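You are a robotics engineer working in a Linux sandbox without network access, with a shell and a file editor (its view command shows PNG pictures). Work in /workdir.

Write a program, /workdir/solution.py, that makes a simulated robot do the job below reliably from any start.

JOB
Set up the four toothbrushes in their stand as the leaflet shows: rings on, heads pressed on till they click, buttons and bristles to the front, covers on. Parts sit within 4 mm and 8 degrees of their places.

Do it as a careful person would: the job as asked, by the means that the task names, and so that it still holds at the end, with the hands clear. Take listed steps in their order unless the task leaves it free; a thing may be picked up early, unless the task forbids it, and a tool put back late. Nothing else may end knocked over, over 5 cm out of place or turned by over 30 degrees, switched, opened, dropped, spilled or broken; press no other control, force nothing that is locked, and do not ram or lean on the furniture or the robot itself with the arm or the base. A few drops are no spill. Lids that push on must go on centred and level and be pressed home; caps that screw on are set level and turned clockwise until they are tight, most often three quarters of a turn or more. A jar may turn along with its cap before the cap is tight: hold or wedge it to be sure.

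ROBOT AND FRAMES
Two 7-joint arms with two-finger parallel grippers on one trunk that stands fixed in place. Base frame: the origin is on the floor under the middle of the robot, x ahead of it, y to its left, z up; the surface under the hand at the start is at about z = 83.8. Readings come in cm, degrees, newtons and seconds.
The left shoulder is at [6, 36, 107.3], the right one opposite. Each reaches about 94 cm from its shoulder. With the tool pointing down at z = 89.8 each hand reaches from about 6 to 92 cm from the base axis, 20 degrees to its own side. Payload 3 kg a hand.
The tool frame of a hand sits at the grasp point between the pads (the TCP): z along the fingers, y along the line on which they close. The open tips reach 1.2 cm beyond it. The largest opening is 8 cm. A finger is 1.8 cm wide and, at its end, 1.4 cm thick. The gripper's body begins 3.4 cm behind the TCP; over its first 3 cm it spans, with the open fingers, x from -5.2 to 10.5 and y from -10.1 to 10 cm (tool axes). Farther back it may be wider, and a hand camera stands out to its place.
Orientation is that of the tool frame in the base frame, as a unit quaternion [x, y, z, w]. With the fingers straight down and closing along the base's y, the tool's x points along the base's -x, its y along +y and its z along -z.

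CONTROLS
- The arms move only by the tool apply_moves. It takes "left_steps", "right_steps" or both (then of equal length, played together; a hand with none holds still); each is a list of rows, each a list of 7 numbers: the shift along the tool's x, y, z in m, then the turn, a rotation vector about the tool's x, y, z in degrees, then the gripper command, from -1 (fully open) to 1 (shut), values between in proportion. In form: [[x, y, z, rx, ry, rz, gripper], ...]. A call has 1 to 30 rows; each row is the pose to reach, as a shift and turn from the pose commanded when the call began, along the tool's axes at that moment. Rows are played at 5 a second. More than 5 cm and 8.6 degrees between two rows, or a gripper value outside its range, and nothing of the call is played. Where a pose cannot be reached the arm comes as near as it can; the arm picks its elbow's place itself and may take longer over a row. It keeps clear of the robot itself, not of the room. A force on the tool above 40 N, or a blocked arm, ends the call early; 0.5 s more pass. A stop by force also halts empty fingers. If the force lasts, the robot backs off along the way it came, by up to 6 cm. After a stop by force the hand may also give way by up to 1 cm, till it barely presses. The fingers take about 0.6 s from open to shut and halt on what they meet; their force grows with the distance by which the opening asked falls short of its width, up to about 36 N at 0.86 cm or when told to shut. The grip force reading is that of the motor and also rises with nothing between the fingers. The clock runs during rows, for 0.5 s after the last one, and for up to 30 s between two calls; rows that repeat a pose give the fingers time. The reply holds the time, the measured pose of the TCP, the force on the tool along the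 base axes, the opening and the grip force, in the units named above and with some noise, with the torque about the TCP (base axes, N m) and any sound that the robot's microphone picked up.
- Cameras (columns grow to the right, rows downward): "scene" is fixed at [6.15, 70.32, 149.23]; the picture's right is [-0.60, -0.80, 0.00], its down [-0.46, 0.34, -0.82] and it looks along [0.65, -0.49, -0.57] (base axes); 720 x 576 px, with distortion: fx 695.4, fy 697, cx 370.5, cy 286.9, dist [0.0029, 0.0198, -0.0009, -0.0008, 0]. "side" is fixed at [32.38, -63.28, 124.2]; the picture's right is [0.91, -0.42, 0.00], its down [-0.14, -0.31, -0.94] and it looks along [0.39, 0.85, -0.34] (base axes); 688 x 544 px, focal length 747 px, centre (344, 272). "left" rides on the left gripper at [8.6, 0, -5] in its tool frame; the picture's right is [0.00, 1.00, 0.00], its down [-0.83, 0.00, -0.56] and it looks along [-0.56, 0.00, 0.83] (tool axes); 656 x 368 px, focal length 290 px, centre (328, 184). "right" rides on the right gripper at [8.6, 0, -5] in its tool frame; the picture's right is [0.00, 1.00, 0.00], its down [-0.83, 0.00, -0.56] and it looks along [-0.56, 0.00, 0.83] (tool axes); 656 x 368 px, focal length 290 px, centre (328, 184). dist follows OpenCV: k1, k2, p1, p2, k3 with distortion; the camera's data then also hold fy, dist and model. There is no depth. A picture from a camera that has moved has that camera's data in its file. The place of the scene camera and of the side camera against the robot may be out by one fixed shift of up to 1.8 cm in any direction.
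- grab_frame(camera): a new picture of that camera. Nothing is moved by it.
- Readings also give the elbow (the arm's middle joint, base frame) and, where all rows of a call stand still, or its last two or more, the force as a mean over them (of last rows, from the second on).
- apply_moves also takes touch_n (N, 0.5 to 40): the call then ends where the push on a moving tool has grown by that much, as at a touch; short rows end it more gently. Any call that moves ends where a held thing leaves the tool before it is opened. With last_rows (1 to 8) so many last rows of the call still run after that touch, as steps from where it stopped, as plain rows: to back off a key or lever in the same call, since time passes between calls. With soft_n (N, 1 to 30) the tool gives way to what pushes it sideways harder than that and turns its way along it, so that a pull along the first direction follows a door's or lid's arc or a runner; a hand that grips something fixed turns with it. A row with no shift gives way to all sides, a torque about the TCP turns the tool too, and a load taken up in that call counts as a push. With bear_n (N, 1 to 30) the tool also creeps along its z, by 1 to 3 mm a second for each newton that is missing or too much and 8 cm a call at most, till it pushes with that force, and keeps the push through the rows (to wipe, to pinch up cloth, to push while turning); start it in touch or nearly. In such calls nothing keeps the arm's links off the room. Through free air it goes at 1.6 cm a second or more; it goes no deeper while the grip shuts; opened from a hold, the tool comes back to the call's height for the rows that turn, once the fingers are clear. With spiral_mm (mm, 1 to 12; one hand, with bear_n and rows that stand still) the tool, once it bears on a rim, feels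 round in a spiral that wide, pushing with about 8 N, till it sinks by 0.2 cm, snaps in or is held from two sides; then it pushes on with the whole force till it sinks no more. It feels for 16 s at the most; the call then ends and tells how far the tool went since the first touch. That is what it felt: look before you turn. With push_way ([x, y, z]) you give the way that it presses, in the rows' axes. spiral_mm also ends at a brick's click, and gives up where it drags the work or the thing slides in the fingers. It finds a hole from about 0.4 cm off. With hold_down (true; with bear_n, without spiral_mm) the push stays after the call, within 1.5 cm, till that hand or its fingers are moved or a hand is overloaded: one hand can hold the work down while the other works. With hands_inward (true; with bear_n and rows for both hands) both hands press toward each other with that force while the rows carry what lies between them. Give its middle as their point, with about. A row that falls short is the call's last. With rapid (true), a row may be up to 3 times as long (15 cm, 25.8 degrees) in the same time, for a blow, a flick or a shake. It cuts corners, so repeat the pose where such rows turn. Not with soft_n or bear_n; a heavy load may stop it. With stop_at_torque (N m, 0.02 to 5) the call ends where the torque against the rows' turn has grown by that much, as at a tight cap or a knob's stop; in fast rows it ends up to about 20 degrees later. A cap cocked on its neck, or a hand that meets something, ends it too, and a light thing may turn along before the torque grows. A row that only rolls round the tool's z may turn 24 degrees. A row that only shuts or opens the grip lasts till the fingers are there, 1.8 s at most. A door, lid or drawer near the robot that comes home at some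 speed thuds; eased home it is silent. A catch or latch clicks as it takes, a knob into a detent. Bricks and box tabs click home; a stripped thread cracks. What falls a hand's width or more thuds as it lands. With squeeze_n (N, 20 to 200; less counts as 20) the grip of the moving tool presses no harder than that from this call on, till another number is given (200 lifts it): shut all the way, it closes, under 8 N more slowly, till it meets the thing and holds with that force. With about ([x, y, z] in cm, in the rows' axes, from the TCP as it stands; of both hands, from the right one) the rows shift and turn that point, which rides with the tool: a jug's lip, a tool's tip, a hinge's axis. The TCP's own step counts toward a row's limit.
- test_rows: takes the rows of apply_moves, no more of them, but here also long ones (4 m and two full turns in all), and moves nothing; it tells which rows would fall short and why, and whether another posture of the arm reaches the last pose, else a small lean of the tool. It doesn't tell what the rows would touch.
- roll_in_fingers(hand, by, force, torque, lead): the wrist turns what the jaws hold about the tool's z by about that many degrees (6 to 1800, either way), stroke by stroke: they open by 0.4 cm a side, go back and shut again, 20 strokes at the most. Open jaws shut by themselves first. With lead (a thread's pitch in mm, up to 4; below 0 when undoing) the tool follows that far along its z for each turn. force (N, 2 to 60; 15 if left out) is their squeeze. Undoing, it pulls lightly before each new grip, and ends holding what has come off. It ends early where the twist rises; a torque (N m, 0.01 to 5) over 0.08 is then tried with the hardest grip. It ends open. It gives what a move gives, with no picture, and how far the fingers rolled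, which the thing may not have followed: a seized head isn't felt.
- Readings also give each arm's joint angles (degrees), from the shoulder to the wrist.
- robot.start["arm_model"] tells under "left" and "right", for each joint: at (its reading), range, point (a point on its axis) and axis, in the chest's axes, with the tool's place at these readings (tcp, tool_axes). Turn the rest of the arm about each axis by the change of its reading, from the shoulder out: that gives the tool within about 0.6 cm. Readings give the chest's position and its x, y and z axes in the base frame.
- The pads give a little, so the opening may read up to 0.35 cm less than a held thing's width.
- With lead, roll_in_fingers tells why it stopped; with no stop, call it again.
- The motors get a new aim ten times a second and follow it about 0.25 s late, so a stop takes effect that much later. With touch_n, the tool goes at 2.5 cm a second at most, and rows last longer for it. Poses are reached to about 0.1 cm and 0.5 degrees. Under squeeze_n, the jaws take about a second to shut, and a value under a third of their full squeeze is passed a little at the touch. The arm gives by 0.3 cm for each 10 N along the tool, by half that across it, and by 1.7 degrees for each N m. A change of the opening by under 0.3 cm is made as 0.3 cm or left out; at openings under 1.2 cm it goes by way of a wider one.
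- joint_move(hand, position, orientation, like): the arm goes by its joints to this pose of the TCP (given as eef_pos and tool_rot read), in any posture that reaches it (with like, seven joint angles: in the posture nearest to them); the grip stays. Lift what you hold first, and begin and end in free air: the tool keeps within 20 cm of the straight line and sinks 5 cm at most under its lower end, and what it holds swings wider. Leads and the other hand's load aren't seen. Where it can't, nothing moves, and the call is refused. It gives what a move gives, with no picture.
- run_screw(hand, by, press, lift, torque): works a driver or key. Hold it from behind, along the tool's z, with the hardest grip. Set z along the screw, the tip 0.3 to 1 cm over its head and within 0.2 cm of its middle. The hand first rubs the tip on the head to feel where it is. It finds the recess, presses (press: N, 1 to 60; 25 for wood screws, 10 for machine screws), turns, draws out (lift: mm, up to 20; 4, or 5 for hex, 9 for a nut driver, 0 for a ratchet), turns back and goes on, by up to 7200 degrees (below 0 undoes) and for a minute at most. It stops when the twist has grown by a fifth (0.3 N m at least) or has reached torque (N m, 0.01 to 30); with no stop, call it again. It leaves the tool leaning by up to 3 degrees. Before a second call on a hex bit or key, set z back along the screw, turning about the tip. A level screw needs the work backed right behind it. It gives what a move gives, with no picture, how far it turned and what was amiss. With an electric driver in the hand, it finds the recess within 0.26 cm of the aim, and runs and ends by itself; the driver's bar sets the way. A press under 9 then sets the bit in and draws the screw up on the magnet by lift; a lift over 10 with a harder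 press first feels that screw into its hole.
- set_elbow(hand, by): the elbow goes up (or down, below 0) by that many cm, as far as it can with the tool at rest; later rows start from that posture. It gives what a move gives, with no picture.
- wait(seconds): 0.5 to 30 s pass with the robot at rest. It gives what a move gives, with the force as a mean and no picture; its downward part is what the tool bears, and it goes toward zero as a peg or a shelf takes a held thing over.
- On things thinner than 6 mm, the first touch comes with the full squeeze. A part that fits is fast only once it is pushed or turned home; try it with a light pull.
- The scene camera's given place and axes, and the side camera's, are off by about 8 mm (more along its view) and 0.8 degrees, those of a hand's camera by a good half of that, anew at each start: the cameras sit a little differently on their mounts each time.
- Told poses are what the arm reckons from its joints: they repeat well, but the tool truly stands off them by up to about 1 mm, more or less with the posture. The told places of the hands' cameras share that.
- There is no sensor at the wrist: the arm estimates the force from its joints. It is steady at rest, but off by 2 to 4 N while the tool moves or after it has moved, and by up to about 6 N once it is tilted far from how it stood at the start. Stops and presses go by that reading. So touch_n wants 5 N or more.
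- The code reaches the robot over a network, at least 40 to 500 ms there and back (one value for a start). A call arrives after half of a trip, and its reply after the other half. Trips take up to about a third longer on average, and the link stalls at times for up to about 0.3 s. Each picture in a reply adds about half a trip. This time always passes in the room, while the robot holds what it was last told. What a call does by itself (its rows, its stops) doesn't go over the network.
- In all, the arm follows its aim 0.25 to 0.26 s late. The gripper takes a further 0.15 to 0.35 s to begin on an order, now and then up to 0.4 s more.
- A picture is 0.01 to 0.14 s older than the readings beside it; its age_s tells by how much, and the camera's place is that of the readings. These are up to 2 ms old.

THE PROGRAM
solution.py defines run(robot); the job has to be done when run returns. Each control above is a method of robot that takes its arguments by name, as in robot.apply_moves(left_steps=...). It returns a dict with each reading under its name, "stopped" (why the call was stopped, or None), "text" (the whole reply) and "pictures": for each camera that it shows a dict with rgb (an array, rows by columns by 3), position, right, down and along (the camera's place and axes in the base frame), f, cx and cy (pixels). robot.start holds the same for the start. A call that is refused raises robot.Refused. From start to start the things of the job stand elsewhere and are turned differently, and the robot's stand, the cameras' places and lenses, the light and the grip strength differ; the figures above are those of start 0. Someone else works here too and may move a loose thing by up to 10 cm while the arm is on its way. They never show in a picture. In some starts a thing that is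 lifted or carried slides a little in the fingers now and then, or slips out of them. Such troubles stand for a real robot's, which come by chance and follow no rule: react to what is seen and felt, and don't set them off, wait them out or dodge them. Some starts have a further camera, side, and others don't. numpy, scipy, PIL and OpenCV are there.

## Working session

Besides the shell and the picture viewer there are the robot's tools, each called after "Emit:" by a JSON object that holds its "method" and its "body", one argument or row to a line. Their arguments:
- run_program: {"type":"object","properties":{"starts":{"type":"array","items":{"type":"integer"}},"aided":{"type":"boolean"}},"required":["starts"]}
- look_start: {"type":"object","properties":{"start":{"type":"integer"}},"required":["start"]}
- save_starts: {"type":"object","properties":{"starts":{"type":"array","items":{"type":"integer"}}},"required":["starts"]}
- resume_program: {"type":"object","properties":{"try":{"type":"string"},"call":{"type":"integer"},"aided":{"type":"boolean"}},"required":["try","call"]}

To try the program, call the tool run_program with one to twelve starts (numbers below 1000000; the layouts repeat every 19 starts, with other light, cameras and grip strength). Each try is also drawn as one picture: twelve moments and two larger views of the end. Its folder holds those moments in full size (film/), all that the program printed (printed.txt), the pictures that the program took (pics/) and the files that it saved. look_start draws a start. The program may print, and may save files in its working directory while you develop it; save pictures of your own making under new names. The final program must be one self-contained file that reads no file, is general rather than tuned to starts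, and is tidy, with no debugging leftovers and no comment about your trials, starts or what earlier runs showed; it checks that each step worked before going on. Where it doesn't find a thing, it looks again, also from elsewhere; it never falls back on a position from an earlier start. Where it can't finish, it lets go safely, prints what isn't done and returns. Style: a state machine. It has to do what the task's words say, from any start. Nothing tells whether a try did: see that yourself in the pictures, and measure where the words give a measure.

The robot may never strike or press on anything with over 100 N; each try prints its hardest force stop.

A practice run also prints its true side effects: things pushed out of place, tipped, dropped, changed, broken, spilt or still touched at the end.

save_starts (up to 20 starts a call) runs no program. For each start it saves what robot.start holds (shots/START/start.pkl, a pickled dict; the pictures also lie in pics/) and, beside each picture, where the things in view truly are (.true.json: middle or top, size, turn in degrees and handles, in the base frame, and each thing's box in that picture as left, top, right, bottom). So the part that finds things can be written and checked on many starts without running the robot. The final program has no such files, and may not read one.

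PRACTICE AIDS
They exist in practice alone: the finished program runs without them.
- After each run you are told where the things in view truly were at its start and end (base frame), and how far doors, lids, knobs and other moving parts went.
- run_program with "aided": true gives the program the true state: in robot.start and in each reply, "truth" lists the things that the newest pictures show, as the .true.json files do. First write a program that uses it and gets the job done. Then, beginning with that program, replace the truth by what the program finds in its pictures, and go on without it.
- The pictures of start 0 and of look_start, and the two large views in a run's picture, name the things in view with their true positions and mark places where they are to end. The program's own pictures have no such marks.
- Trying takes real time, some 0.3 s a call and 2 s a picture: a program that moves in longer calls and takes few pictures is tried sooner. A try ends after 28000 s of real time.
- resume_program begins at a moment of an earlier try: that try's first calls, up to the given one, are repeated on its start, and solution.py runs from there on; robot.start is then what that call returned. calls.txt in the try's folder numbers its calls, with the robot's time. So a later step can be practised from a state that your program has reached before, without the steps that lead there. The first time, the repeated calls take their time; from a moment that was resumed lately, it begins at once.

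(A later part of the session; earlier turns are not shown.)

```bash
cd /workdir && cat src/30_arm.py src/45_stock.py
```

```text
# --------------------------------------------------------------------------- arms

class Setback(Exception):
    """A step didn't go as planned."""


UPPER_ARM, ELBOW_OFFSET, FOREARM, WRIST_OFFSET, HAND_LENGTH = 32.66, 8.25, 39.28, 8.8, 21.04
LONGEST_STRETCH = 71.5
MIDDLE_ROLL, ROLL_PLAY = -45.0, 152.0


class Posture:
    """How an arm stands, elbow up, with its tool at a pose.

    With a `lean` below 0 the upper arm leans back, and the shoulder may swing round to its stop.
    With an `excess` above 0 the arm is at or beyond one of its limits.
    """

    def __init__(self, shoulder, tool):
        along = tool[:3, 2]
        self.flange = tool[:3, 3] - HAND_LENGTH * along
        forearm = self.flange - shoulder
        for _ in range(3):
            outward = forearm - (forearm @ along) * along
            outward /= norm(outward)
            self.wrist = self.flange - WRIST_OFFSET * outward
            self.stretch = norm(self.wrist - shoulder)
            line = (self.wrist - shoulder) / self.stretch
            above = UP - line[2] * line
            run = min(UPPER_ARM, (UPPER_ARM ** 2 - FOREARM ** 2 + self.stretch ** 2) / (2 * self.stretch))
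            self.elbow = shoulder + run * line + math.sqrt(UPPER_ARM ** 2 - run ** 2) * above / norm(above)
            forearm = (self.wrist - self.elbow) / norm(self.wrist - self.elbow)
        self.across = np.cross(outward, along)
        self.lean = (self.elbow - shoulder) @ heading(bearing(line)) - ELBOW_OFFSET
        roll = np.sign(shoulder[1]) * math.degrees(math.atan2(-outward @ tool[:3, 1], -outward @ tool[:3, 0]))
        self.roll = wrap(roll - MIDDLE_ROLL) + MIDDLE_ROLL
        self.bend = angle_between(forearm, along)
        self.swivel = angle_between(np.cross(forearm, along), np.cross(forearm, shoulder - self.elbow))
        self.excess = max(self.stretch - LONGEST_STRETCH, 30 - self.stretch, (self.swivel - 135) / 10,
                          max(abs(self.roll - MIDDLE_ROLL) - ROLL_PLAY, 14 - self.bend, self.bend - 148) / 10)
        self.possible = self.excess < 0

    def distance(self, points):
        """Least distance of the points from the forearm and the wrist."""
        least = np.inf
        for start, end in ((self.elbow, self.wrist + 7 * self.across), (self.elbow, self.wrist - 7 * self.across),
                           (self.wrist, self.flange)):
            share = np.clip((points - start) @ (end - start) / norm(end - start) ** 2, 0, 1)
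            least = min(least, norm(points - start - share[:, None] * (end - start)).min(initial=np.inf) - 6.0)
        return least


def between(first, second, share):
    swing = turn_vector(second @ inverse(first))
    return pose(first[:3, 3] + share * (second[:3, 3] - first[:3, 3]), turn(share * swing) @ first[:3, :3])


def paced(path, step):
    """Poses a row apart along a path, `step` apart at the most, easing off at both its ends."""
    ends = np.cumsum([0, *(max(distance / step, angle / 7.5, 0.05) for distance, angle in map(apart, path, path[1:]))])
    shares = np.linspace(0, 1, math.ceil(1.5 * ends[-1]) + 1)[1:]
    marks = np.interp((3 - 2 * shares) * shares ** 2 * ends[-1], ends, range(len(path)))
    legs = np.minimum(marks.astype(int), len(path) - 2)
    return [between(path[leg], path[leg + 1], mark - leg) for leg, mark in zip(legs, marks)]


class Arm:
    """One arm, with its latest readings and its camera."""

    def __init__(self, robot, side, readings):
        self.robot = robot
        self.side = side
        self.readings = readings
        self.sign = 1 if side == "left" else -1
        self.shoulder = np.array(readings["chest position"]) + [6.0, 36.0 * self.sign, 0.0]
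        self.camera = Camera()
        self.calibrated = False
        self.first_joints = list(readings[side + "_joint angles"])
        self.grip = 1 - self.gap / 4
        self.load = None
        self.in_hand = None

    @property
    def tool(self):
        rotation = Rotation.from_quat(self.readings[self.side + "_tool_rot"])
        return pose(self.readings[self.side + "_eef_pos"], rotation.as_matrix())

    @property
    def gap(self):
        return min(8.0, max(0.0, self.readings[self.side + "_finger_gap"]))

    @property
    def span(self):
        """The opening that the fingers have or are about to take."""
        return self.gap if self.load else 4 * (1 - self.grip)

    def rows(self, poses):
        steps = [inverse(self.tool) @ each for each in poses]
        return {self.side + "_steps": [[*map(float, step[:3, 3] / 100), *map(float, turn_vector(step)), self.grip]
                                       for step in steps]}

    def play(self, poses, **options):
        """Plays one row for each pose. Returns why the call stopped early, if it did."""
        reply = self.robot.apply_moves(**self.rows(poses), **options)
        self.readings.update(reply, heard=reply.get("heard", ""))
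        if self.load and self.gap < 0.2:
            lost, self.load = self.load, None
            raise Setback(f"the {lost} slipped out of the fingers")
        if self.load and "left the tool" in (reply["stopped"] or ""):
            raise Setback(f"the {self.load} slid in the fingers")
        return reply["stopped"]

    def follow(self, path):
        """Goes through the poses of a path: slowly with a load, else briskly from corner to corner."""
        if self.load:
            poses = paced([self.tool, *path], 1.1 if self.load.kind == "handle" else 1.8)
        else:
            poses = [each for leg in zip([self.tool, *path], path) for each in paced(leg, 3.5)]
        poses.append(poses[-1])
        for first in range(0, len(poses), 29):
            part = poses[first:first + 29]
            stopped = self.play([between(self.tool, part[0], 0.5), *part] if first else part)
            if stopped or any(np.greater(apart(self.tool, part[-1]), (2, 8))):
                raise Setback(f"the {self.side} arm didn't get through: {stopped or 'it fell short'}")
        if any(np.greater(apart(self.tool, path[-1]), (0.12, 0.8))):
            self.play([path[-1]] * 2)

    def twisted(self):
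        """Whether the elbow has wandered far from its usual place."""
        return norm(Posture(self.shoulder, self.tool).elbow - self.readings[self.side + "_elbow"]) > 12

    def untwist(self, goal):
        """Goes through free air to a pose, into the posture that the arm had at first."""
        self.readings.update(self.robot.joint_move(
            hand=self.side, position=goal[:3, 3].tolist(),
            orientation=Rotation.from_matrix(goal[:3, :3]).as_quat().tolist(), like=self.first_joints))

    def feel_towards(self, goal, force, step=0.35):
        """Goes slowly to a pose. Returns whether it met something on the way."""
        count = int(np.clip(apart(self.tool, goal)[0] / step, 2, 28))
        poses = [between(self.tool, goal, min(1, i / count)) for i in range(1, count + 2)]
        return bool(self.play(poses, touch_n=force))

    def lower_to(self, goal, force, slack):
        """Feels its way down to a pose. Returns whether it got within `slack` of it.

        The force reading is unsteady, so a first stop on the way is tried again a little harder.
        """
        for push in (force, force + 3):
            self.feel_towards(goal, push)
            if self.tool[2, 3] < goal[2, 3] + slack:
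                return True
        return False

    def feel_round(self):
        """Bears down on a rim and feels round in a spiral for the way in."""
        self.play([self.tool] * 3, bear_n=10, spiral_mm=5, push_way=[float(share) for share in -self.tool[2, :3]])

    def press_towards(self, goal, force):
        """Presses down towards a pose that lies beyond a stop, then takes the push off. Returns what was heard."""
        stopped = self.feel_towards(goal, force, step=0.15)
        heard = self.readings["heard"]
        if not stopped:  # the next rows count from the pose that was asked for, not from where the tool got
            self.play([raised(self.tool, self.tool[2, 3] - goal[2, 3] - 0.15)] * 2)
        return heard

    def aim_opening(self, gap):
        """Sets the opening that the fingers take during the next move."""
        self.grip = 1 - gap / 4

    def open_to(self, gap):
        self.aim_opening(gap)
        self.load = None
        self.play([self.tool] * 3)

    def shut(self):
        self.grip = 1.0
        self.play([self.tool] * 3)

    def held_body(self):
        return (self.load.shape, self.tool @ self.in_hand) if self.load else None

    def look(self):
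        picture = self.robot.grab_frame(camera=self.side)["pictures"][self.side]
        return View(picture, self.camera, self.tool, self.gap, self.held_body())


# --------------------------------------------------------------------------- keeping track

LEAST_SUPPORT = 0.3
HEAD_PERCH = 1.1  # how far above its seat a head rests on its shaft until it is pressed


def find_stand_again(room, views):
    """Looks for the stand, which may have been moved with what is in it. Returns whether it shows."""
    guesses, riders = [], []
    if room.stand:
        guesses.append(room.stand.frame)
        riders = [(part.shape, inverse(room.stand.frame) @ part.frame) for part in room.parts if part.slot is not None]
    feet = [(HOLE_PLACES[part.slot], frame) for part in room.parts if part.kind == "handle" and part.slot is not None
            for frame in find_standing("handle", part.colour, 1, views, room.ground, [])]
    for (y, frame), (other_y, other) in itertools.combinations_with_replacement(feet, 2):
        yaw = yaw_of(frame) if y == other_y else bearing((other - frame)[:3, 3] / (other_y - y)) - 90
        guesses.append(upright([*frame[:2, 3], room.ground.height], yaw) @ pose((0, -y, 0)))
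    frame = find_stand(views, room.ground.height, guesses, lambda guess: [(shape, guess @ on) for shape, on in riders])
    if frame is None:
        return False
    if room.stand:
        room.shift_thing(room.stand, frame)
    else:
        room.stand = Thing("stand", "white", upright([*frame[:2, 3], room.ground.height], yaw_of(frame)))
        for kind, names, table in zip(KINDS, (HANDLE_COLOURS, RING_COLOURS), read_labels(frame, views)):
            order = linear_sum_assignment(-table - 0.3 * np.eye(len(SLOTS)))[1]
            room.colours[kind] = tuple(names[index] for index in order)
    return True


def lacking(room):
    """How many parts of each kind and colour are not accounted for."""
    wanted = collections.Counter((kind, colour) for kind in KINDS for colour in room.colours[kind])
    return wanted - collections.Counter((part.kind, part.colour) for part in room.parts)


def note_seated(room, views):
    """Notes parts that have dropped onto their own seats. A handle or a head counts as loose there."""
    for kind, slot in room.open_steps():
        if room.base(kind, slot):
            part = Thing(kind, room.colours[kind][slot], None, None if kind in ("handle", "head") else slot)
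            seat = raised(room.seat(kind, slot), HEAD_PERCH * (kind == "head"))
            guesses = [spun(seat, yaw) for yaw in (LOOKS[kind][2] if part.slot is None else (0,))]
            found = locate(part.shape, guesses, views, room.bodies(), resting(part.shape, 0.15, 10, lift=0.25))
            if found.score > LOOKS[kind][3]:
                part.frame = found.frame
                room.parts.append(part)


def take_stock(room, views):
    """Finds the stand and the loose parts afresh. Returns the names of what doesn't show."""
    room.ground.map_out(views)
    known, at_first = room.loose("cover"), room.stand is None
    room.parts = [part for part in room.parts if part.slot is not None]
    missing = [] if find_stand_again(room, views) else ["stand"]
    note_seated(room, views)
    for (kind, colour), count in lacking(room).items():
        frames = find_standing(kind, colour, count, views, room.ground, room.bodies(), room.stand and room.stand.frame)
        room.parts += [Thing(kind, colour, frame) for frame in frames]
    for (kind, colour), count in lacking(room).items():
        frames = find_lying(kind, colour, count, views, room.ground, room.bodies()) if kind in ("handle", "head") else []
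        room.parts += [Thing(kind, colour, frame) for frame in frames]
    for cover in [] if at_first else room.loose("cover"):
        same = next((old for old in known if norm((old.place - cover.place)[:2]) < 0.8), None)
        cover.in_doubt = same is None or same.in_doubt
        if same and fallen(same.frame) and not same.in_doubt:
            cover.frame = same.frame
    room.note_posts()
    return missing + [str(Thing(kind, colour, None)) for kind, colour in lacking(room).elements()]


def borne_out(found, thing):
    """Whether a fit shows the thing with its own colour. A head that has fallen may hide its bristles."""
    own = found.support - 0.2 if fallen(found.frame) else found.support_of(thing.shape.pieces[0].colour)
    return min(found.support, own) > LEAST_SUPPORT


def yaw_doubt(thing, frame, view, usual):
    """A standing handle's turn shows only from the side that has the button, a ring's not at all."""
    aside = abs(bearing(apply(inverse(frame), view.eye))) > 55 and not fallen(frame)
    return 0.2 if thing.kind == "ring" or thing.kind == "handle" and aside else usual


def sight_loose(room, part, view):
    """The pose of a loose part from close by; None if it isn't there."""
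    give = (0.15, 1.5) if fallen(part.frame) else ()
    others, doubt_at = room.neighbours(part), resting(part.shape, 0.5, yaw_doubt(part, part.frame, view, 8), *give)
    found = fit(part.shape, part.frame, [view], doubt_at(part.frame), others, reach=0.5)
    if found.support < (0.55 if part.kind == "handle" else 0.7):
        yaws = (0,) if fallen(part.frame) or part.kind == "handle" else LOOKS[part.kind][2]
        again = locate(part.shape, turned_round(part.shape, part.frame, yaws), [view], others, doubt_at)
        found = max(found, again, key=lambda each: each.support)
    return found.frame if borne_out(found, part) else None


def sight_cover(room, cover, views):
    """The pose of a cover that may lie on any of its six faces."""
    shape, middle, fits = cover.shape, pose(cover.shape.middle), []
    floor = apply(cover.frame, shape.corners)[:, 2].min()
    for rotation in (np.eye(3), turn((180, 0, 0)), *(turn(UP * yaw) @ turn((0, 90, 0)) for yaw in range(0, 360, 90))):
        guess = cover.frame @ middle @ pose(rotation=rotation) @ inverse(middle)
        guess = raised(guess, floor - apply(guess, shape.corners)[:, 2].min())
        found = fit(shape, guess, views, resting(shape, 0.3, 8, 0.1, 1)(guess), room.neighbours(cover))
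        found.score = (found.borne_out - np.where(found.colours == "mouth", 0.45, 0.6)).sum()
        fits.append(found)
    return max(fits, key=lambda found: found.score).frame


def sight_fitted(room, thing, view, loose=1.0):
    """The fit of the stand or of a part in it, which is within about `loose` times the usual doubt."""
    if thing.kind == "stand":
        doubt = resting(thing.shape, 0.3 * loose, 2 * loose, lift=0.08, lean=0.1)
    else:
        yaw = yaw_doubt(thing, thing.frame, view, 5 * loose)
        doubt = resting(thing.shape, 0.25 * loose, yaw, lift=0.08 * loose, lean=0.5 * loose)
    return fit(thing.shape, thing.frame, [view], doubt(thing.frame), room.neighbours(thing), reach=0.45 * loose)


def in_place(room, part, view):
    """Whether a fitted part shows at its seat. A cover speaks for the head that it hides."""
    shown = part.kind == "head" and room.fitted("cover", part.slot) or part
    return borne_out(sight_fitted(room, shown, view, loose=1.4), shown)


def seek_front(part, view):
    """The pose of a part turned to where its button or bristles show best, or else out of sight."""
    frames = np.array([spun(part.frame, angle) for angle in range(0, 360, 4)])
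    return frames[agreement(part.shape, frames, [view]).argmax()]


def sight_held(room, arm, view, slid=False):
    """The fit of the part in a hand. If it has `slid`, it may hang far lower and askew."""
    view = View(view.picture, view.camera, view.tool, view.gap)
    shape, frame = arm.held_body()
    about = tool_pose(view.tool[:3, 3], bearing(view.tool[:3, 1]) - 90)
    flat_sided = arm.load.kind in ("head", "cover") and not slid
    doubt = Doubt(about, (0.06, 0.06, 0.07), (0.8, 1.0, 0.2 if flat_sided else yaw_doubt(arm.load, frame, view, 3)))
    found = fit(shape, frame, [view], doubt, room.bodies(), reach=0.3)
    if slid or found.support < 0.5:
        spare = shape.corners[:, 2].max() - inverse(arm.in_hand)[2, 3] + FINGER_TIP
        guesses = [frame @ pose((0, 0, -drop)) for drop in np.arange(0, spare, 0.5)]
        loosely = Doubt(about, (0.3, 0.06, 0.3), (2.0, 3.0, 4 * doubt.sizes[5]))
        rough = locate(shape, guesses, [view], room.bodies(), lambda guess: loosely)
        again = fit(shape, rough.frame, [view], doubt, room.bodies(), reach=0.3)
        if again.support > found.support + 0.12:
            return again
    return found
```

```bash
cd /workdir && cat src/50_job.py
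```

```text
# --------------------------------------------------------------------------- the job

SAFE_HEIGHT = 25.0
PARKING = (61.0, 52.0, 27.0)
# For each round of looking and each hand: x, y, azimuth and pitch of its viewpoints.
VIEWPOINTS = (
    {"left": ((63, 62, -20, 0), (64, 52, 10, 0), (66, 42, -45, 0), (67, 30, 0, -25), (66, 18, 45, 0), (66, 8, 0, 15)),
     "right": ((63, -40, 20, 0), (64, -30, -10, 0), (66, -20, 45, 0), (66, -14, 0, -22), (66, -4, -45, 0),
               (66, 2, 0, 15))},
    {"left": ((68, 66, 0, 12), (70, 52, 30, 5), (60, 40, 0, -15), (72, 32, -30, 8), (72, 20, 25, 8), (62, 10, -20, -10)),
     "right": ((68, -44, 0, 12), (70, -32, -30, 5), (60, -22, 0, -15), (72, -14, 30, 8), (68, -2, -25, 10),
               (60, 2, 20, -10))},
)
MOST_SETBACKS = 30
MOST_TRIES = 6


class Job:
    """The state machine. Each state is a method that returns the next state, or None at the end.

    survey, inspect > choose > approach > grasp > carry > align > insert (> press) or put_down > let_go
    > verify (> twist > verify) > choose ... > inspect. A Setback in any of them leads to recover.
    """

    def __init__(self, robot):
        readings = dict(robot.start)
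        self.robot = robot
        self.arms = [Arm(robot, side, readings) for side in ("left", "right")]
        self.room = Room()
        self.move = None
        self.way_out = None
        self.surveyed = False
        self.inspected = True
        self.setbacks = 0
        self.tries = collections.Counter()
        self.failed_ways = []
        self.flaws = {}

    def run(self):
        state = self.choose
        while state and self.setbacks <= MOST_SETBACKS + MOST_TRIES:
            try:
                state = state()
            except (Setback, self.robot.Refused) as setback:
                print(f"Setback: {setback}.")
                self.setbacks += 1
                self.surveyed = self.inspected = False
                if self.move:
                    self.tries[self.move.step] += 1
                    self.failed_ways.append(self.move.way)
                state = self.recover
        self.finish()

    # ---- getting about

    def travel(self, arm, goal):
        path = Route(self.room, arm, goal).find()
        if path is None:
            raise Setback(f"there is no clear way for the {arm.side} hand")
        arm.follow(path)

    def park(self, arm):
        """Takes a hand out of the way; by its joints, from over everything, if there is no other way."""
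        goal = tool_pose([PARKING[0], PARKING[1] * arm.sign, self.room.ground.height + PARKING[2]], 0, -12)
        if arm.twisted() or Route(self.room, arm, goal).find() is None:
            (x, y, z), top = arm.tool[:3, 3], Obstacles(self.room).top
            self.lift_clear(arm, least=top + 2 - z)
            arm.follow([pose((min(x, PARKING[0] + 5), y, max(z, top + 7)), arm.tool[:3, :3])])
            arm.untwist(shifted(goal, (-5, (y - goal[1, 3]) / 2, 4)))
        if apart(arm.tool, goal)[0] > 2:
            self.travel(arm, goal)
        if arm.twisted():
            arm.untwist(goal)

    def make_way_for(self, arm):
        for other in self.arms:
            if other is not arm or arm.twisted():
                self.park(other)

    def withdraw(self):
        """Lifts the working hand from between things, if that is where it is."""
        way_out, self.way_out = self.way_out, None
        if way_out is not None:
            self.move.arm.follow([way_out])

    def lift_clear(self, arm, least):
        """Lifts a hand straight up, by `least` and then till it has room, as far as the arm reaches."""
        obstacles, goal = Obstacles(self.room), arm.tool
        for rise in np.arange(0.4, max(least, 0) + 6, 0.4):
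            done = rise > least and obstacles.in_passing(arm, goal) > CLEARANCE
            if done or Posture(arm.shoulder, raised(arm.tool, rise)).stretch > LONGEST_STRETCH:
                break
            goal = raised(arm.tool, rise)
        arm.follow([goal])

    def look_from(self, arm, tools):
        """Views from those of the poses that the hand can get to."""
        self.make_way_for(arm)
        arm.aim_opening(8)
        for tool in tools:
            path = Route(self.room, arm, tool).find()
            if path:
                arm.follow(path)
                yield arm.look()

    def front_views(self):
        """Views of the whole stand from before it, each from another side."""
        stand, choices = self.room.stand.frame, []
        for arm, aside, distance in itertools.product(self.arms, (0, -25, 25, -50, 50), (8, 12)):
            azimuth = yaw_of(stand) + 180 + aside
            tool = tool_pose(stand[:3, 3] + UP * (SAFE_HEIGHT + 1) - distance * heading(azimuth), azimuth, 22)
            choices.append((strain(arm, tool, 0) + abs(aside) / 25 - distance / 8, aside, arm, tool))
        used = set()
        for cost, aside, arm, tool in sorted(choices, key=lambda choice: choice[0]):
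            if cost < np.inf and aside not in used:
                used.add(aside)
                yield from self.look_from(arm, [tool])

    def corner_views(self, cover):
        """Close views of a cover from each of its corners that a hand can get to."""
        obstacles, last = Obstacles(self.room), None
        for corner in range(45, 360, 90):
            choices = [(np.inf, None, None)]
            for arm, pitch, distance in itertools.product(self.arms, (10, -5, -20), (5, 9, 14, 20)):
                tool = tool_pose(cover.place, yaw_of(cover.frame) + corner, pitch) @ pose((0, 0, -distance))
                if obstacles.from_arm(arm, tool, 8) > 1:
                    choices.append((strain(arm, tool, 0) + distance / 2 - pitch / 10 - 2 * (arm is last), arm, tool))
            cost, last, tool = min(choices, key=lambda choice: choice[0])
            if cost < np.inf:
                yield from self.look_from(last, [tool])

    # ---- states: looking and planning

    def survey(self):
        """Finds the stand and all loose parts; the first time it also calibrates the cameras."""
        room, views, missing = self.room, [], []
        for viewpoints in VIEWPOINTS:
            for arm in self.arms:
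                views += self.look_from(arm, [tool_pose((x, y, room.ground.height + SAFE_HEIGHT), azimuth, pitch)
                                              for x, y, azimuth, pitch in viewpoints[arm.side]])
                if not arm.calibrated:
                    points = calibrate([view for view in views if view.camera is arm.camera])
                    if points is not None:
                        arm.calibrated = True
                        room.ground.add_points(points)
            missing = take_stock(room, views)
            if not missing and all(arm.calibrated for arm in self.arms):
                break
        if "stand" in missing:
            raise Setback("the stand doesn't show")
        if missing:
            print("Not found so far:", ", ".join(missing))
        if room.backdrop is None:
            farthest = max(thing.place[0] for thing in room.things())
            room.backdrop = find_backdrop(triangulate(views), room.ground.height, farthest)
        self.surveyed = True
        return self.choose if self.inspected else self.inspect

    def inspect(self):
        """Makes sure that all that has been fitted is still in its place."""
        room = self.room
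        unseen = [part for part in room.parts if part.slot is not None]
        for view in itertools.islice(self.front_views(), 3 if unseen else 0):
            found = sight_fitted(room, room.stand, view, loose=2)
            if found.support < LEAST_SUPPORT:
                raise Setback("the stand is no longer where it was")
            room.shift_thing(room.stand, found.frame)
            unseen = [part for part in unseen if not in_place(room, part, view)]
            if not unseen:
                break
        if unseen:
            unseen = [part for part in unseen if part.kind != "head" or not room.fitted("cover", part.slot)]
            room.take_off(unseen)
            raise Setback(f"not in place: {', '.join(map(str, unseen))}")
        self.inspected = True
        return self.choose

    def examine(self):
        """Finds out which way up the covers lie that have strayed."""
        for cover in self.room.loose("cover"):
            if cover.in_doubt:
                cover.in_doubt = False
                cover.frame = sight_cover(self.room, cover, list(self.corner_views(cover)))
        return self.choose

    def choose(self):
        begun, self.move = self.move and self.move.relay and self.move.step, None
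        if self.setbacks > MOST_SETBACKS:
            return None
        if not self.surveyed:
            return self.survey
        hopeless = {slot for (_, slot), count in self.tries.items() if count >= MOST_TRIES}
        steps = [(kind, slot) for kind, slot in self.room.open_steps() if slot not in hopeless]
        if not steps:
            return None if self.inspected else self.inspect
        kind = steps[0][0]
        if any(part.in_doubt for part in self.room.loose(kind)):
            return self.examine
        slots = [begun[1]] if begun in steps else [slot for each, slot in steps if each == kind]
        self.move = Planner(self.room, self.arms, self.failed_ways).next_move(kind, slots)
        if self.move is None:
            self.tries.update({(kind, slot): MOST_TRIES / 2 for slot in slots})
            raise Setback(f"no {kind} that is still needed was found within reach")
        return self.approach

    # ---- states: taking a part to its place

    def approach(self):
        """Brings the hand over the part and looks at it from close by."""
        move, arm, part = self.move, self.move.arm, self.move.part
        self.make_way_for(arm)
        arm.aim_opening(move.opening)
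        for _ in range(3):
            self.travel(arm, move.at_part(move.grip.hover))
            frame = sight_loose(self.room, part, arm.look())
            if frame is None:
                raise Setback(f"the {part} is no longer where it was")
            part.frame = frame
            if np.all(np.less(apart(arm.tool, move.at_part(move.grip.hover)), (0.8, 10))):
                return self.grasp
        raise Setback(f"the {part} doesn't show clearly")

    def grasp(self):
        move, arm, part = self.move, self.move.arm, self.move.part
        goal = move.at_part(0)
        arm.follow([move.at_part(move.grip.hover)])
        self.way_out = arm.tool
        if not arm.lower_to(goal, 6, 0.3):
            raise Setback(f"the fingers met something on their way down to the {part}")
        in_hand = inverse(raised(goal, arm.tool[2, 3] - goal[2, 3])) @ goal @ move.in_hand(part.frame)
        arm.shut()
        if not move.grip.width - 0.25 < arm.gap < (move.opening - 0.5 if fallen(part.frame) else move.grip.width + 0.25):
            raise Setback(f"the fingers didn't close on the {part} as they should")
        self.room.parts.remove(part)
        arm.load, arm.in_hand, self.way_out = part, in_hand, None
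        arm.follow([raised(arm.tool, 1.0 if fallen(part.frame) else move.grip.lift)])
        return self.carry

    def carry(self):
        self.travel(self.move.arm, self.move.before_target())
        return self.align

    def align(self):
        """Looks at the held part and its seat together, and brings the one over the other."""
        move, arm, room = self.move, self.move.arm, self.room
        for _ in range(4):
            view = arm.look()
            held = sight_held(room, arm, view)
            if held.support > LEAST_SUPPORT:
                arm.in_hand = inverse(view.tool) @ held.frame
            elif not fallen(move.part.frame):
                raise Setback(f"the {move.part} doesn't show in the fingers")
            if not move.relay:
                view.load = arm.held_body()
                self.sight_seat(view)
            if np.all(np.less(apart(view.tool @ arm.in_hand, move.before_target() @ arm.in_hand), (0.5, 5))):
                arm.follow([move.over_target()])
                self.way_out = move.at_target(move.grip.hover)
                return self.put_down if move.relay else self.insert
            arm.follow([move.before_target()])
        raise Setback(f"the {move.part} can't be brought over its place")

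    def sight_seat(self, view):
        move, room = self.move, self.room
        base, seat = room.base(*move.step), room.seat(*move.step)
        found = sight_fitted(room, base, view)
        if found.support < 0.5:
            found = max(found, sight_fitted(room, base, view, loose=3), key=lambda each: each.support)
        if found.support < LEAST_SUPPORT:
            raise Setback(f"the {base} is no longer where it was")
        seen = levelled(found.frame @ inverse(base.frame) @ seat, move.grip.entry)
        room.shift_thing(base, found.frame)
        turned = wrap(yaw_of(room.seat(*move.step)) - yaw_of(move.target), 360 / len(move.grip.spins))
        move.target = upright(seen[:3, 3], yaw_of(move.target) + turned * (move.part.kind != "ring"))

    def put_down(self):
        if not self.move.arm.lower_to(self.move.at_target(-0.5), 5, 1.0):
            raise Setback(f"the {self.move.part} met something above the counter")
        return self.let_go

    def insert(self):
        """Lowers the held part into or onto its seat."""
        move, arm, grip = self.move, self.move.arm, self.move.grip
        seen, line_of_sight = move.target, heading(bearing(arm.tool[:3, 1]) - 90)
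        for beside in (0.0, -0.25, 0.25):  # along its line of sight the camera judges least well
            if beside and move.part.kind == "handle":
                arm.feel_round()
                move.target = shifted(move.target, (arm.tool - move.at_target(0))[:3, 3] * [1, 1, 0])
            elif beside:
                move.target, height = shifted(seen, beside * line_of_sight), (arm.tool - move.at_target(0))[2, 3]
                arm.follow([raised(arm.tool, 0.5), move.at_target(height + 0.5)])
            if arm.lower_to(move.at_target(-grip.beyond), 6, grip.beyond + grip.slack):
                if move.part.kind == "handle" and (move.at_target(0) - arm.tool)[2, 3] > 0.45:
                    raise Setback(f"the {move.part} didn't meet the floor of its hole")
                return self.press if move.part.kind == "head" else self.let_go
        raise Setback(f"the {move.part} didn't go down to its seat")

    def press(self):
        """Presses a head on till it clicks."""
        move = self.move
        if not any("snap" in move.arm.press_towards(move.at_target(-1.8), force) for force in (30, 36, 39)):
            self.flaws[move.step] = "didn't click"
        return self.let_go

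    def let_go(self):
        move, arm, part = self.move, self.move.arm, self.move.part
        was_fallen, part.frame = fallen(part.frame), move.target.copy()
        part.in_doubt = was_fallen and part.kind == "cover"
        if not move.relay:
            part.frame[2, 3], part.slot = self.room.seat(*move.step)[2, 3], move.slot
        self.room.parts.append(part)
        self.inspected = self.inspected and move.relay
        self.surveyed = self.surveyed and not was_fallen
        arm.open_to(move.grip.opening if was_fallen else move.grip.release)
        self.withdraw()
        return self.choose if move.relay else self.verify

    def verify(self):
        """Looks whether the part is in its place and faces the front."""
        move, part, room = self.move, self.move.part, self.room
        view = move.arm.look()
        found = sight_fitted(room, part, view)
        if part.kind == "handle" and found.support_of("button") < LEAST_SUPPORT:
            room.shift_thing(part, seek_front(part, view))
            found = sight_fitted(room, part, view)
        if not borne_out(found, part):
            raise Setback(f"the {part} doesn't show in its place")
        room.shift_thing(part, found.frame)
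        if part.kind in ("handle", "head") and abs(room.askew(part)) > 4.5:
            if abs(room.askew_brush(move.slot)) > 1.5 and move.twists < 20:
                return self.twist
            if abs(room.askew(part)) > 8:
                self.flaws[move.step] = "doesn't face the front"
        return self.choose

    def twist(self):
        """Turns a brush in its hole towards the front, as far as the hand can in one stroke."""
        move, arm, room = self.move, self.move.arm, self.room
        handle, obstacles = room.fitted("handle", move.slot), Obstacles(room, move.part)
        move.twists += 1
        move.target[:2, 3] = move.part.frame[:2, 3]
        for share in (1.0, 0.6, 0.3):
            stroke = share * np.clip(-room.askew_brush(move.slot), -30, 30)
            lead = wrap(yaw_of(move.part.frame) - yaw_of(move.target)) if move.part.kind == "head" else -stroke / 2
            first, last = spun(move.at_target(0), lead), spun(move.at_target(0), lead + stroke)
            tools = [raised(tool, rise) for tool in (first, last) for rise in (0, move.grip.hover)]
            if all(Posture(arm.shoulder, tool).possible and obstacles.from_arm(arm, tool, move.grip.release) > 0.1
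                   for tool in tools):
                break
        arm.follow([raised(first, move.grip.hover)])
        self.way_out = arm.tool
        if not arm.lower_to(first, 6, 0.3):
            raise Setback(f"the fingers met something on their way down to the {move.part}")
        arm.shut()
        arm.follow([last])
        room.shift_thing(handle, spun(handle.frame, stroke))
        self.way_out = raised(last, move.grip.hover)
        arm.open_to(move.grip.release)
        self.withdraw()
        return self.verify

    # ---- states: getting over a setback

    def recover(self):
        """Gets the hand free. Everything is looked at again once it is empty."""
        if self.move:
            arm = self.move.arm
            if arm.load:
                return self.regain
            arm.open_to(max(arm.span, self.move.grip.release))
            self.way_out = None
            self.lift_clear(arm, least=self.move.grip.hover / 2)
        return self.choose

    def regain(self):
        """Finds out how the part sits in the fingers now, and goes on with it or puts it down."""
        move, arm = self.move, self.move.arm
        found = sight_held(self.room, arm, arm.look(), slid=True)
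        if found.support > LEAST_SUPPORT:
            arm.in_hand = inverse(arm.tool) @ found.frame
        elif self.tries[move.step] > 1:
            return self.leave_load
        self.way_out = None
        self.lift_clear(arm, least=0)
        to_seat = not move.relay and self.tries[move.step] % 3 != 0 and self.setbacks <= MOST_SETBACKS
        onward = Planner(self.room, self.arms, self.failed_ways).onward(move, to_seat)
        if onward is None or self.tries[move.step] > MOST_TRIES + 1:
            return self.leave_load
        self.move = onward
        return self.carry

    def leave_load(self):
        """Lowers the held part onto whatever is under it and lets go of it there."""
        arm = self.move.arm
        shape, frame = arm.held_body()
        height = apply(frame, shape.corners)[:, 2].min() - self.room.ground.height
        arm.feel_towards(raised(arm.tool, -height - 0.3), 5)
        arm.open_to(self.move.grip.opening)
        return self.recover

    def finish(self):
        steps = [functools.partial(self.park, arm) for arm in self.arms]
        if self.move:
            steps[:0] = [self.leave_load, self.recover] if self.move.arm.load else [self.recover]
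        for step in steps:
            try:
                step()
            except (Setback, self.robot.Refused) as setback:
                print(f"While clearing away: {setback}.")
        faults = {**self.flaws, **dict.fromkeys(self.room.open_steps(), "isn't fitted")}
        for (kind, slot), fault in faults.items():
            print(f"Not done: the {kind} of brush {slot + 1} from the left {fault}.")
        if not faults:
            print("All four brushes are set up.")


def run(robot):
    Job(robot).run()
```

```bash
cd /workdir && cat src/40_room.py | head -330
```

```text
# --------------------------------------------------------------------------- the room

KINDS = ("handle", "ring", "head", "cover")
SLOTS = range(len(HOLE_PLACES))
ROW_DISTANCE = 9.0
# kind in a tray's back row: radius and height of what it stands on, and of the peg in front of it
POSTS = {"handle": ((1.8, 2.0), (0.75, 1.2)), "head": ((0.25, 2.2), (0.95, 0.5))}


class Thing:
    """The stand or a part. `slot` is the number of the hole at which a part has been fitted.

    A cover is `in_doubt` while it isn't known which of its faces is the open one.
    """

    def __init__(self, kind, colour, frame, slot=None):
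        self.kind = kind
        self.colour = colour
        self.shape = shape_of(kind, colour)
        self.frame = frame
        self.slot = slot
        self.in_doubt = False

    def __str__(self):
        return f"{self.colour} {self.kind}" if self.kind in ("handle", "ring") else self.kind

    @property
    def body(self):
        return self.shape, self.frame

    @property
    def place(self):
        return apply(self.frame, self.shape.core)


class Room:
    """What is known of the counter and the things on it. A part in a hand isn't among `parts`."""

    def __init__(self):
        self.ground = Ground()
        self.backdrop = None
        self.stand = None
        self.parts = []
        self.posts = []
        self.colours = {"handle": HANDLE_COLOURS, "ring": RING_COLOURS,
                        "head": ("bristle",) * 4, "cover": ("blue",) * 4}

    def things(self):
        return [self.stand, *self.parts] if self.stand else list(self.parts)

    def bodies(self, *without):
        return [thing.body for thing in self.things() if thing not in without]

    def neighbours(self, thing):
        """The bodies that may hide a part of a thing."""
        return [other.body for other in self.things()
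                if other is not thing and norm((other.place - thing.place)[:2]) < 16]

    def fitted(self, kind, slot):
        return next((part for part in self.parts if part.kind == kind and part.slot == slot), None)

    def loose(self, kind):
        return [part for part in self.parts if part.kind == kind and part.slot is None]

    def base(self, kind, slot):
        """The thing on which a part sits when it is fitted."""
        return self.stand if kind == "handle" else self.fitted("head" if kind == "cover" else "handle", slot)

    def seat(self, kind, slot):
        base = self.base(kind, slot).frame
        if kind == "handle":
            return base @ pose((0, HOLE_PLACES[slot], HOLE_FLOOR))
        if kind == "ring":
            return base @ pose((0, 0, SHOULDER))
        to_front = wrap(yaw_of(self.stand.frame) - yaw_of(base))
        return base @ upright((0, 0, COLLAR) if kind == "head" else COVER_SEAT, to_front / 2)

    def open_steps(self):
        """(kind, slot) of all that is still to be fitted, in the leaflet's order."""
        return [(kind, slot) for kind in KINDS for slot in SLOTS if not self.fitted(kind, slot)]

    def shift_thing(self, thing, seen):
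        """Takes a thing, with what is fitted to it, over the place where it was seen."""
        frame = levelled(seen, thing.shape.corners[:, 2].max())
        frame[2, 3] = thing.frame[2, 3]
        change, thing.frame = frame @ inverse(thing.frame), frame
        for part in self.parts:
            if part.slot is not None and self.base(part.kind, part.slot) is thing:
                self.shift_thing(part, change @ part.frame)

    def askew(self, part):
        return wrap(yaw_of(part.frame) - yaw_of(self.stand.frame))

    def askew_brush(self, slot):
        """How far a brush is turned from the front, taking its button and its bristles together."""
        return np.mean([self.askew(part) for kind in ("handle", "head") if (part := self.fitted(kind, slot))])

    def take_off(self, parts):
        """Forgets fitted parts, and what was fitted to them."""
        self.parts = [part for part in self.parts if part not in parts]
        orphans = [part for part in self.parts if part.slot is not None and not self.base(part.kind, part.slot)]
        if orphans:
            self.take_off(orphans)

    def note_posts(self):
        """The trays' sockets and pegs hardly show; they lie in rows with the parts."""
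        for kind, (under, ahead) in POSTS.items():
            feet = [part.frame[:3, 3] for part in self.loose(kind)
                    if self.ground.level(part.place) > self.ground.height and not fallen(part.frame)]
            known = sum(norm(foot - frame[:3, 3]) < 0.8 for foot in feet for _, frame in self.posts)
            if len(feet) >= 3 and known < 2:
                row = np.median([bearing(b - a) % 180 for a, b in itertools.combinations(feet, 2)])
                self.posts = [post for post in self.posts if post[0] not in (post_shape(*under), post_shape(*ahead))]
                self.posts += [(post_shape(*under), pose(foot)) for foot in feet]
                self.posts += [(post_shape(*ahead), pose(foot + ROW_DISTANCE * heading(row + 90))) for foot in feet]


class Obstacles:
    """All that a hand has to keep clear of, less the things `without` and the posts under them."""

    def __init__(self, room, *without):
        self.room = room
        posts = [(shape, frame) for shape, frame in room.posts
                 if all(norm((frame - thing.frame)[:3, 3]) > 0.8 for thing in without)]
        clouds = [apply(frame, shape.cloud) for shape, frame in room.bodies(*without) + posts]
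        self.points = np.vstack(clouds + [np.zeros((0, 3))])
        self.top = self.points[:, 2].max(initial=room.ground.height)

    def from_walls(self, points):
        """Distances of the points from the leaflet and what stands beside and behind it."""
        if self.room.backdrop is None:
            return np.full(len(points), np.inf)
        (normal, offset), counter = self.room.backdrop, self.room.ground.height
        heights = np.where(points[:, 2] < counter + 12, np.minimum(points[:, 2], counter + 6), points[:, 2])
        return points[:, :2] @ normal[:2] + heights * normal[2] + offset

    def from_arm(self, arm, tool, gap):
        """Least distance from an arm with its tool at a pose."""
        posture, hand, ground = Posture(arm.shoulder, tool), gripper_shape(round(gap, 1)), self.room.ground
        near, corners = self.points[norm(self.points - apply(tool, (0, 0, -5))) < 15], apply(tool, hand.corners)
        return min(hand.distance(apply(inverse(tool), near)), posture.distance(self.points[::12]) - 1,
                   self.from_walls(corners).min() - 1, ground.under(corners, 0.4) + 0.35,
                   ground.under(apply(tool, HAND_CORNERS), 2.5) - 0.4)

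    def from_load(self, shape, frame):
        near = self.points[norm(self.points - apply(frame, shape.middle)) < 10]
        corners = apply(frame, shape.corners)
        return min(shape.distance(apply(inverse(frame), near)), self.from_walls(corners).min(),
                   self.room.ground.under(corners, 1.0) + 0.2)

    def in_passing(self, arm, tool):
        """The room that an arm would have with its tool at this pose. Its load may pass closer to things."""
        least = self.from_arm(arm, tool, arm.span)
        return min(least, 2 * self.from_load(arm.load.shape, tool @ arm.in_hand)) if arm.load else least


# --------------------------------------------------------------------------- routes

CLEARANCE = 1.3


def stations(first, second):
    """Poses from one to the other, near enough together to check the way by them."""
    distance, angle = apart(first, second)
    return [between(first, second, share) for share in np.linspace(0, 1, int(distance / 1.2 + angle / 6) + 2)]


def cheapest_way(costs, first, last):
    """The numbers of the cells along the cheapest way over a map of costs."""
    number = np.arange(costs.size).reshape(costs.shape)
    links = ((number[:-1], number[1:], 1.0), (number[:, :-1], number[:, 1:], 1.0),
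             (number[:-1, :-1], number[1:, 1:], 1.41), (number[:-1, 1:], number[1:, :-1], 1.41))
    heres, theres, lengths = np.hstack([[a.ravel(), b.ravel(), np.full(a.size, length)] for a, b, length in links])
    heres, theres = heres.astype(int), theres.astype(int)
    graph = coo_matrix((lengths * (costs.flat[heres] + costs.flat[theres]), (heres, theres)), (costs.size,) * 2)
    onward = csgraph.dijkstra(graph, directed=False, indices=last, return_predecessors=True)[1]
    way = [first]
    while way[-1] != last:
        way.append(onward[way[-1]])
    return way


class Route:
    """Finds poses by which a hand gets to `goal`."""

    def __init__(self, room, arm, goal):
        self.room = room
        self.arm = arm
        self.start, self.goal = arm.tool, goal
        self.obstacles = Obstacles(room)
        self.excess = max(0.0, *(Posture(arm.shoulder, end).excess + 0.3 for end in (self.start, goal)))
        first, last = (min(CLEARANCE, self.obstacles.in_passing(arm, end)) for end in (self.start, goal))
        self.ends = [(self.start[:3, 3], min(0.7 * first, first) - 0.1), (goal[:3, 3], max(0.7 * last, -0.4) - 0.1)]
        self.whole_turns = min((0, -1, 1), key=self.roll_needed)

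    def on_way(self, share, whole_turns):
        """A pose between start and goal. With a whole turn added the wrist goes the long way round."""
        return spun(between(self.start, self.goal, share), 360 * whole_turns * share)

    def roll_needed(self, whole_turns):
        postures = [Posture(self.arm.shoulder, self.on_way(share, whole_turns)) for share in np.linspace(0, 1, 25)]
        return round(max(ROLL_PLAY, *(abs(posture.roll - MIDDLE_ROLL) for posture in postures)))

    def find(self):
        """The poses, or None if there is no way."""
        if Posture(self.arm.shoulder, self.goal).excess > 0.3:
            return None
        if apart(self.start, self.goal)[0] < 3 and self.passable([self.goal], 0.6):
            return [self.goal]
        low = [self.low_way()] if self.arm.load else []
        for ways, share in ((low, 0.55), (self.high_ways(), 0.85), (low, 0.3), (self.high_ways(), 0.3)):
            for path in ways:
                if self.passable(path, share):
                    return path
        return None

    def shortfall(self, tool, share=1.0):
        """How much is lacking at a pose of a share of the clearance. Less is asked near ends that have less."""
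        asked = min(CLEARANCE, *(slack + 0.2 * norm(tool[:3, 3] - end) for end, slack in self.ends))
        return min(asked, share * asked) - self.obstacles.in_passing(self.arm, tool)

    def passable(self, path, share):
        poses = [tool for first, second in zip([self.start, *path], path) for tool in stations(first, second)[1:]]
        return all(Posture(self.arm.shoulder, tool).excess < self.excess and self.shortfall(tool, share) < 0
                   for tool in np.random.default_rng(0).permutation(poses))

    def high_ways(self):
        """Up, across and down. An empty hand crosses over everything."""
        arm, backs = self.arm, (0, 4.5, -4.5, 9, 14)
        lowest = max(self.start[2, 3], self.goal[2, 3], 0 if arm.load else self.obstacles.top + 3.5)
        tools = {share: self.on_way(share, self.whole_turns) for share in np.linspace(0, 1, 4 if self.whole_turns else 2)}
        ways = itertools.product((0, 0.8, 2, 5, 9, 13, 17), backs, backs)
        for rise, *backs in sorted(ways, key=lambda way: way[0] + 0.4 * norm(way[1:])):
            yield [*(shifted(tool, (-np.interp(share, (0, 1), backs), 0, lowest + rise - tool[2, 3]))
                     for share, tool in tools.items()), self.goal]

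    def lane(self):
        """Points, seen from above, along a way over free ground and away from the counter's edge."""
        grid, ground, points = level_grid(1.0), self.room.ground, self.obstacles.points
        cells, size = grid.reshape(-1, 2), self.arm.load.shape.corners.max(0)
        ends = np.array([self.start[:2, 3], self.goal[:2, 3]])
        reach = norm(cells - self.arm.shoulder[:2]) - norm(ends - self.arm.shoulder[:2]).max()
        walls = self.obstacles.from_walls(np.column_stack([cells, np.full(len(cells), ground.height)]))
        costs = (1 + 3 * ramp(cells[:, 0] - ground.edge, size[2] + 5, 0) + 20 * ramp(walls, 8, 4) + 20 * ramp(reach, 0, 3)
                 + 5 * ramp(KDTree(points[:, :2]).query(cells)[0], size[1] + 2.2, size[1] + 0.6)
                 + 8 * ramp(KDTree(points[points[:, 2] > ground.height + 5, :2]).query(cells)[0], 4.5, 2.0))
        way = cells[cheapest_way(costs.reshape(grid.shape[:2]), *norm(cells - ends[:, None]).argmin(1))]
        way = np.vstack([ends[0], way[1:-1], ends[1]])
        for _ in range(3):
            way[1:-1] = (way[:-2] + 2 * way[1:-1] + way[2:]) / 4
        return way

    def low_way(self):
        """Along the lane and as low as there is room, so that a load that slips has not far to fall."""
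        lane = self.lane()
        run = np.cumsum([0, *norm(np.diff(lane, axis=0))])
        length = max(run[-1], abs(apart(self.start, self.goal)[1] - 360 * abs(self.whole_turns)) / 5, 2.0)
        shares, poses = np.linspace(0, 1, math.ceil(length) + 1), []
        for share in shares:
            tool = self.on_way(share, self.whole_turns)
            if 0 < share < 1:
                tool[:2, 3] = [np.interp(share * run[-1], run, column) for column in lane.T]
                tool[2, 3] -= self.room.ground.under(apply(tool @ self.arm.in_hand, self.arm.load.shape.corners), 1.0)
                while (lacking := self.shortfall(tool)) > 0.02 and tool[2, 3] < self.obstacles.top + 18:
                    tool[2, 3] += max(lacking / 2, 0.1)
            poses.append(tool)
        lows = np.array([tool[2, 3] for tool in poses])
        heights = (lows - 2.0 * np.maximum(np.abs(shares[:, None] - shares) * length - 1.05, 0)).max(1)
        return [*(raised(tool, height - tool[2, 3]) for tool, height in zip(poses, heights)), self.goal]


# --------------------------------------------------------------------------- choosing a grasp

@dataclasses.dataclass(frozen=True)
class Grip:
    """How a kind of part is held and fitted."""

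    heights: tuple  # of the tool over the part's foot, at a pitch of 0, 15, and 30 or more
    width: float  # the opening on the part
    opening: float  # the opening before it is taken
    release: float  # the opening after it is let go
    lift: float  # how far it has to rise to come free of its tray
    entry: float  # how far above its seat it comes free
    beyond: float  # how far past its seat the hand aims when it lowers it
    slack: float  # how far short of its seat it may stop without being pressed
    hover: float  # how far above the grasp the hand looks at it
    sides: tuple = (180,)  # bearings of the hand in its frame; 180 has the camera before its front
    spins: tuple = (0,)  # turns that leave it the same
    aside: float = 0.0  # how far before its seat it is looked at
    waists: tuple = ()  # where on its axis it may be taken when it has fallen over; the first is the best
    girth: float = 0.0  # how thick it is there at the most
    swings: tuple = (90,)  # how far it may be tipped to come to stand

    def grasp(self, side, pitch):
        """The tool's pose in the part's frame."""
        return tool_pose((0, 0, np.interp(abs(pitch), (0, 15, 30), self.heights)), side, pitch)


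GRIPS = {
    "handle": Grip((11.75, 11.94, 12.04), width=2.45, opening=4.4, release=3.4, lift=2.9, hover=6.0,
                   entry=STAND_HEIGHT - HOLE_FLOOR, beyond=0.6, slack=0.4, sides=range(0, 360, 15), aside=1.2,
                   waists=(10.4, 9.0, 7.6, 6.2, 4.8, 3.4), girth=2.7),
    "ring": Grip((1.3, 1.49, 1.59), width=2.43, opening=3.8, release=3.3, lift=1.9, hover=4.5,
                 entry=SHAFT_TIP - SHOULDER, beyond=0.05, slack=0.45, spins=range(0, 360, 15)),
    # A head's neck has eight sides. The fingers take it by two flats, where it can't turn.
    "head": Grip((4.6, 4.6, 4.6), width=0.7, opening=3.4, release=3.0, lift=2.9, hover=5.7,
                 entry=SHAFT_TIP - COLLAR, beyond=0.0, slack=1.7, sides=tuple(np.arange(22.5, 360, 45)),
                 waists=(4.5, 1.4), girth=1.7),
    "cover": Grip((2.2, 2.39, 2.49), width=2.23, opening=3.8, release=3.1, lift=1.5, hover=4.5,
                  entry=2.25, beyond=0.05, slack=0.6, spins=(0, 90, 180, 270),
                  waists=(COVER_HEIGHT / 2,), girth=2.5, swings=(74, 62)),
}
PITCHES = (0, 10, 20, 25, 30, 35, -10, -20)
STEEP_PITCHES = (39, 43, -32, -45)
TIPPING_PITCHES = (26, 22, 18, 12, 5, -30, -36, -42, -47)
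SHIFTING_PITCHES = (0, 12, 25, -12, -25, -38)
SLANTS = (0, 12, -12, 24, -24)
RELAY_COST = 8.0


def footing(kind, frame):
    """The upright frame in which the grasp of a part is given. A fallen part's has x towards its foot."""
    if not fallen(frame):
        return frame
    towards = frame[:3, 0] if frame[2, 2] < -0.75 else -frame[:3, 2]
    return upright(apply(frame, (0, 0, GRIPS[kind].waists[0])), bearing(towards))
```

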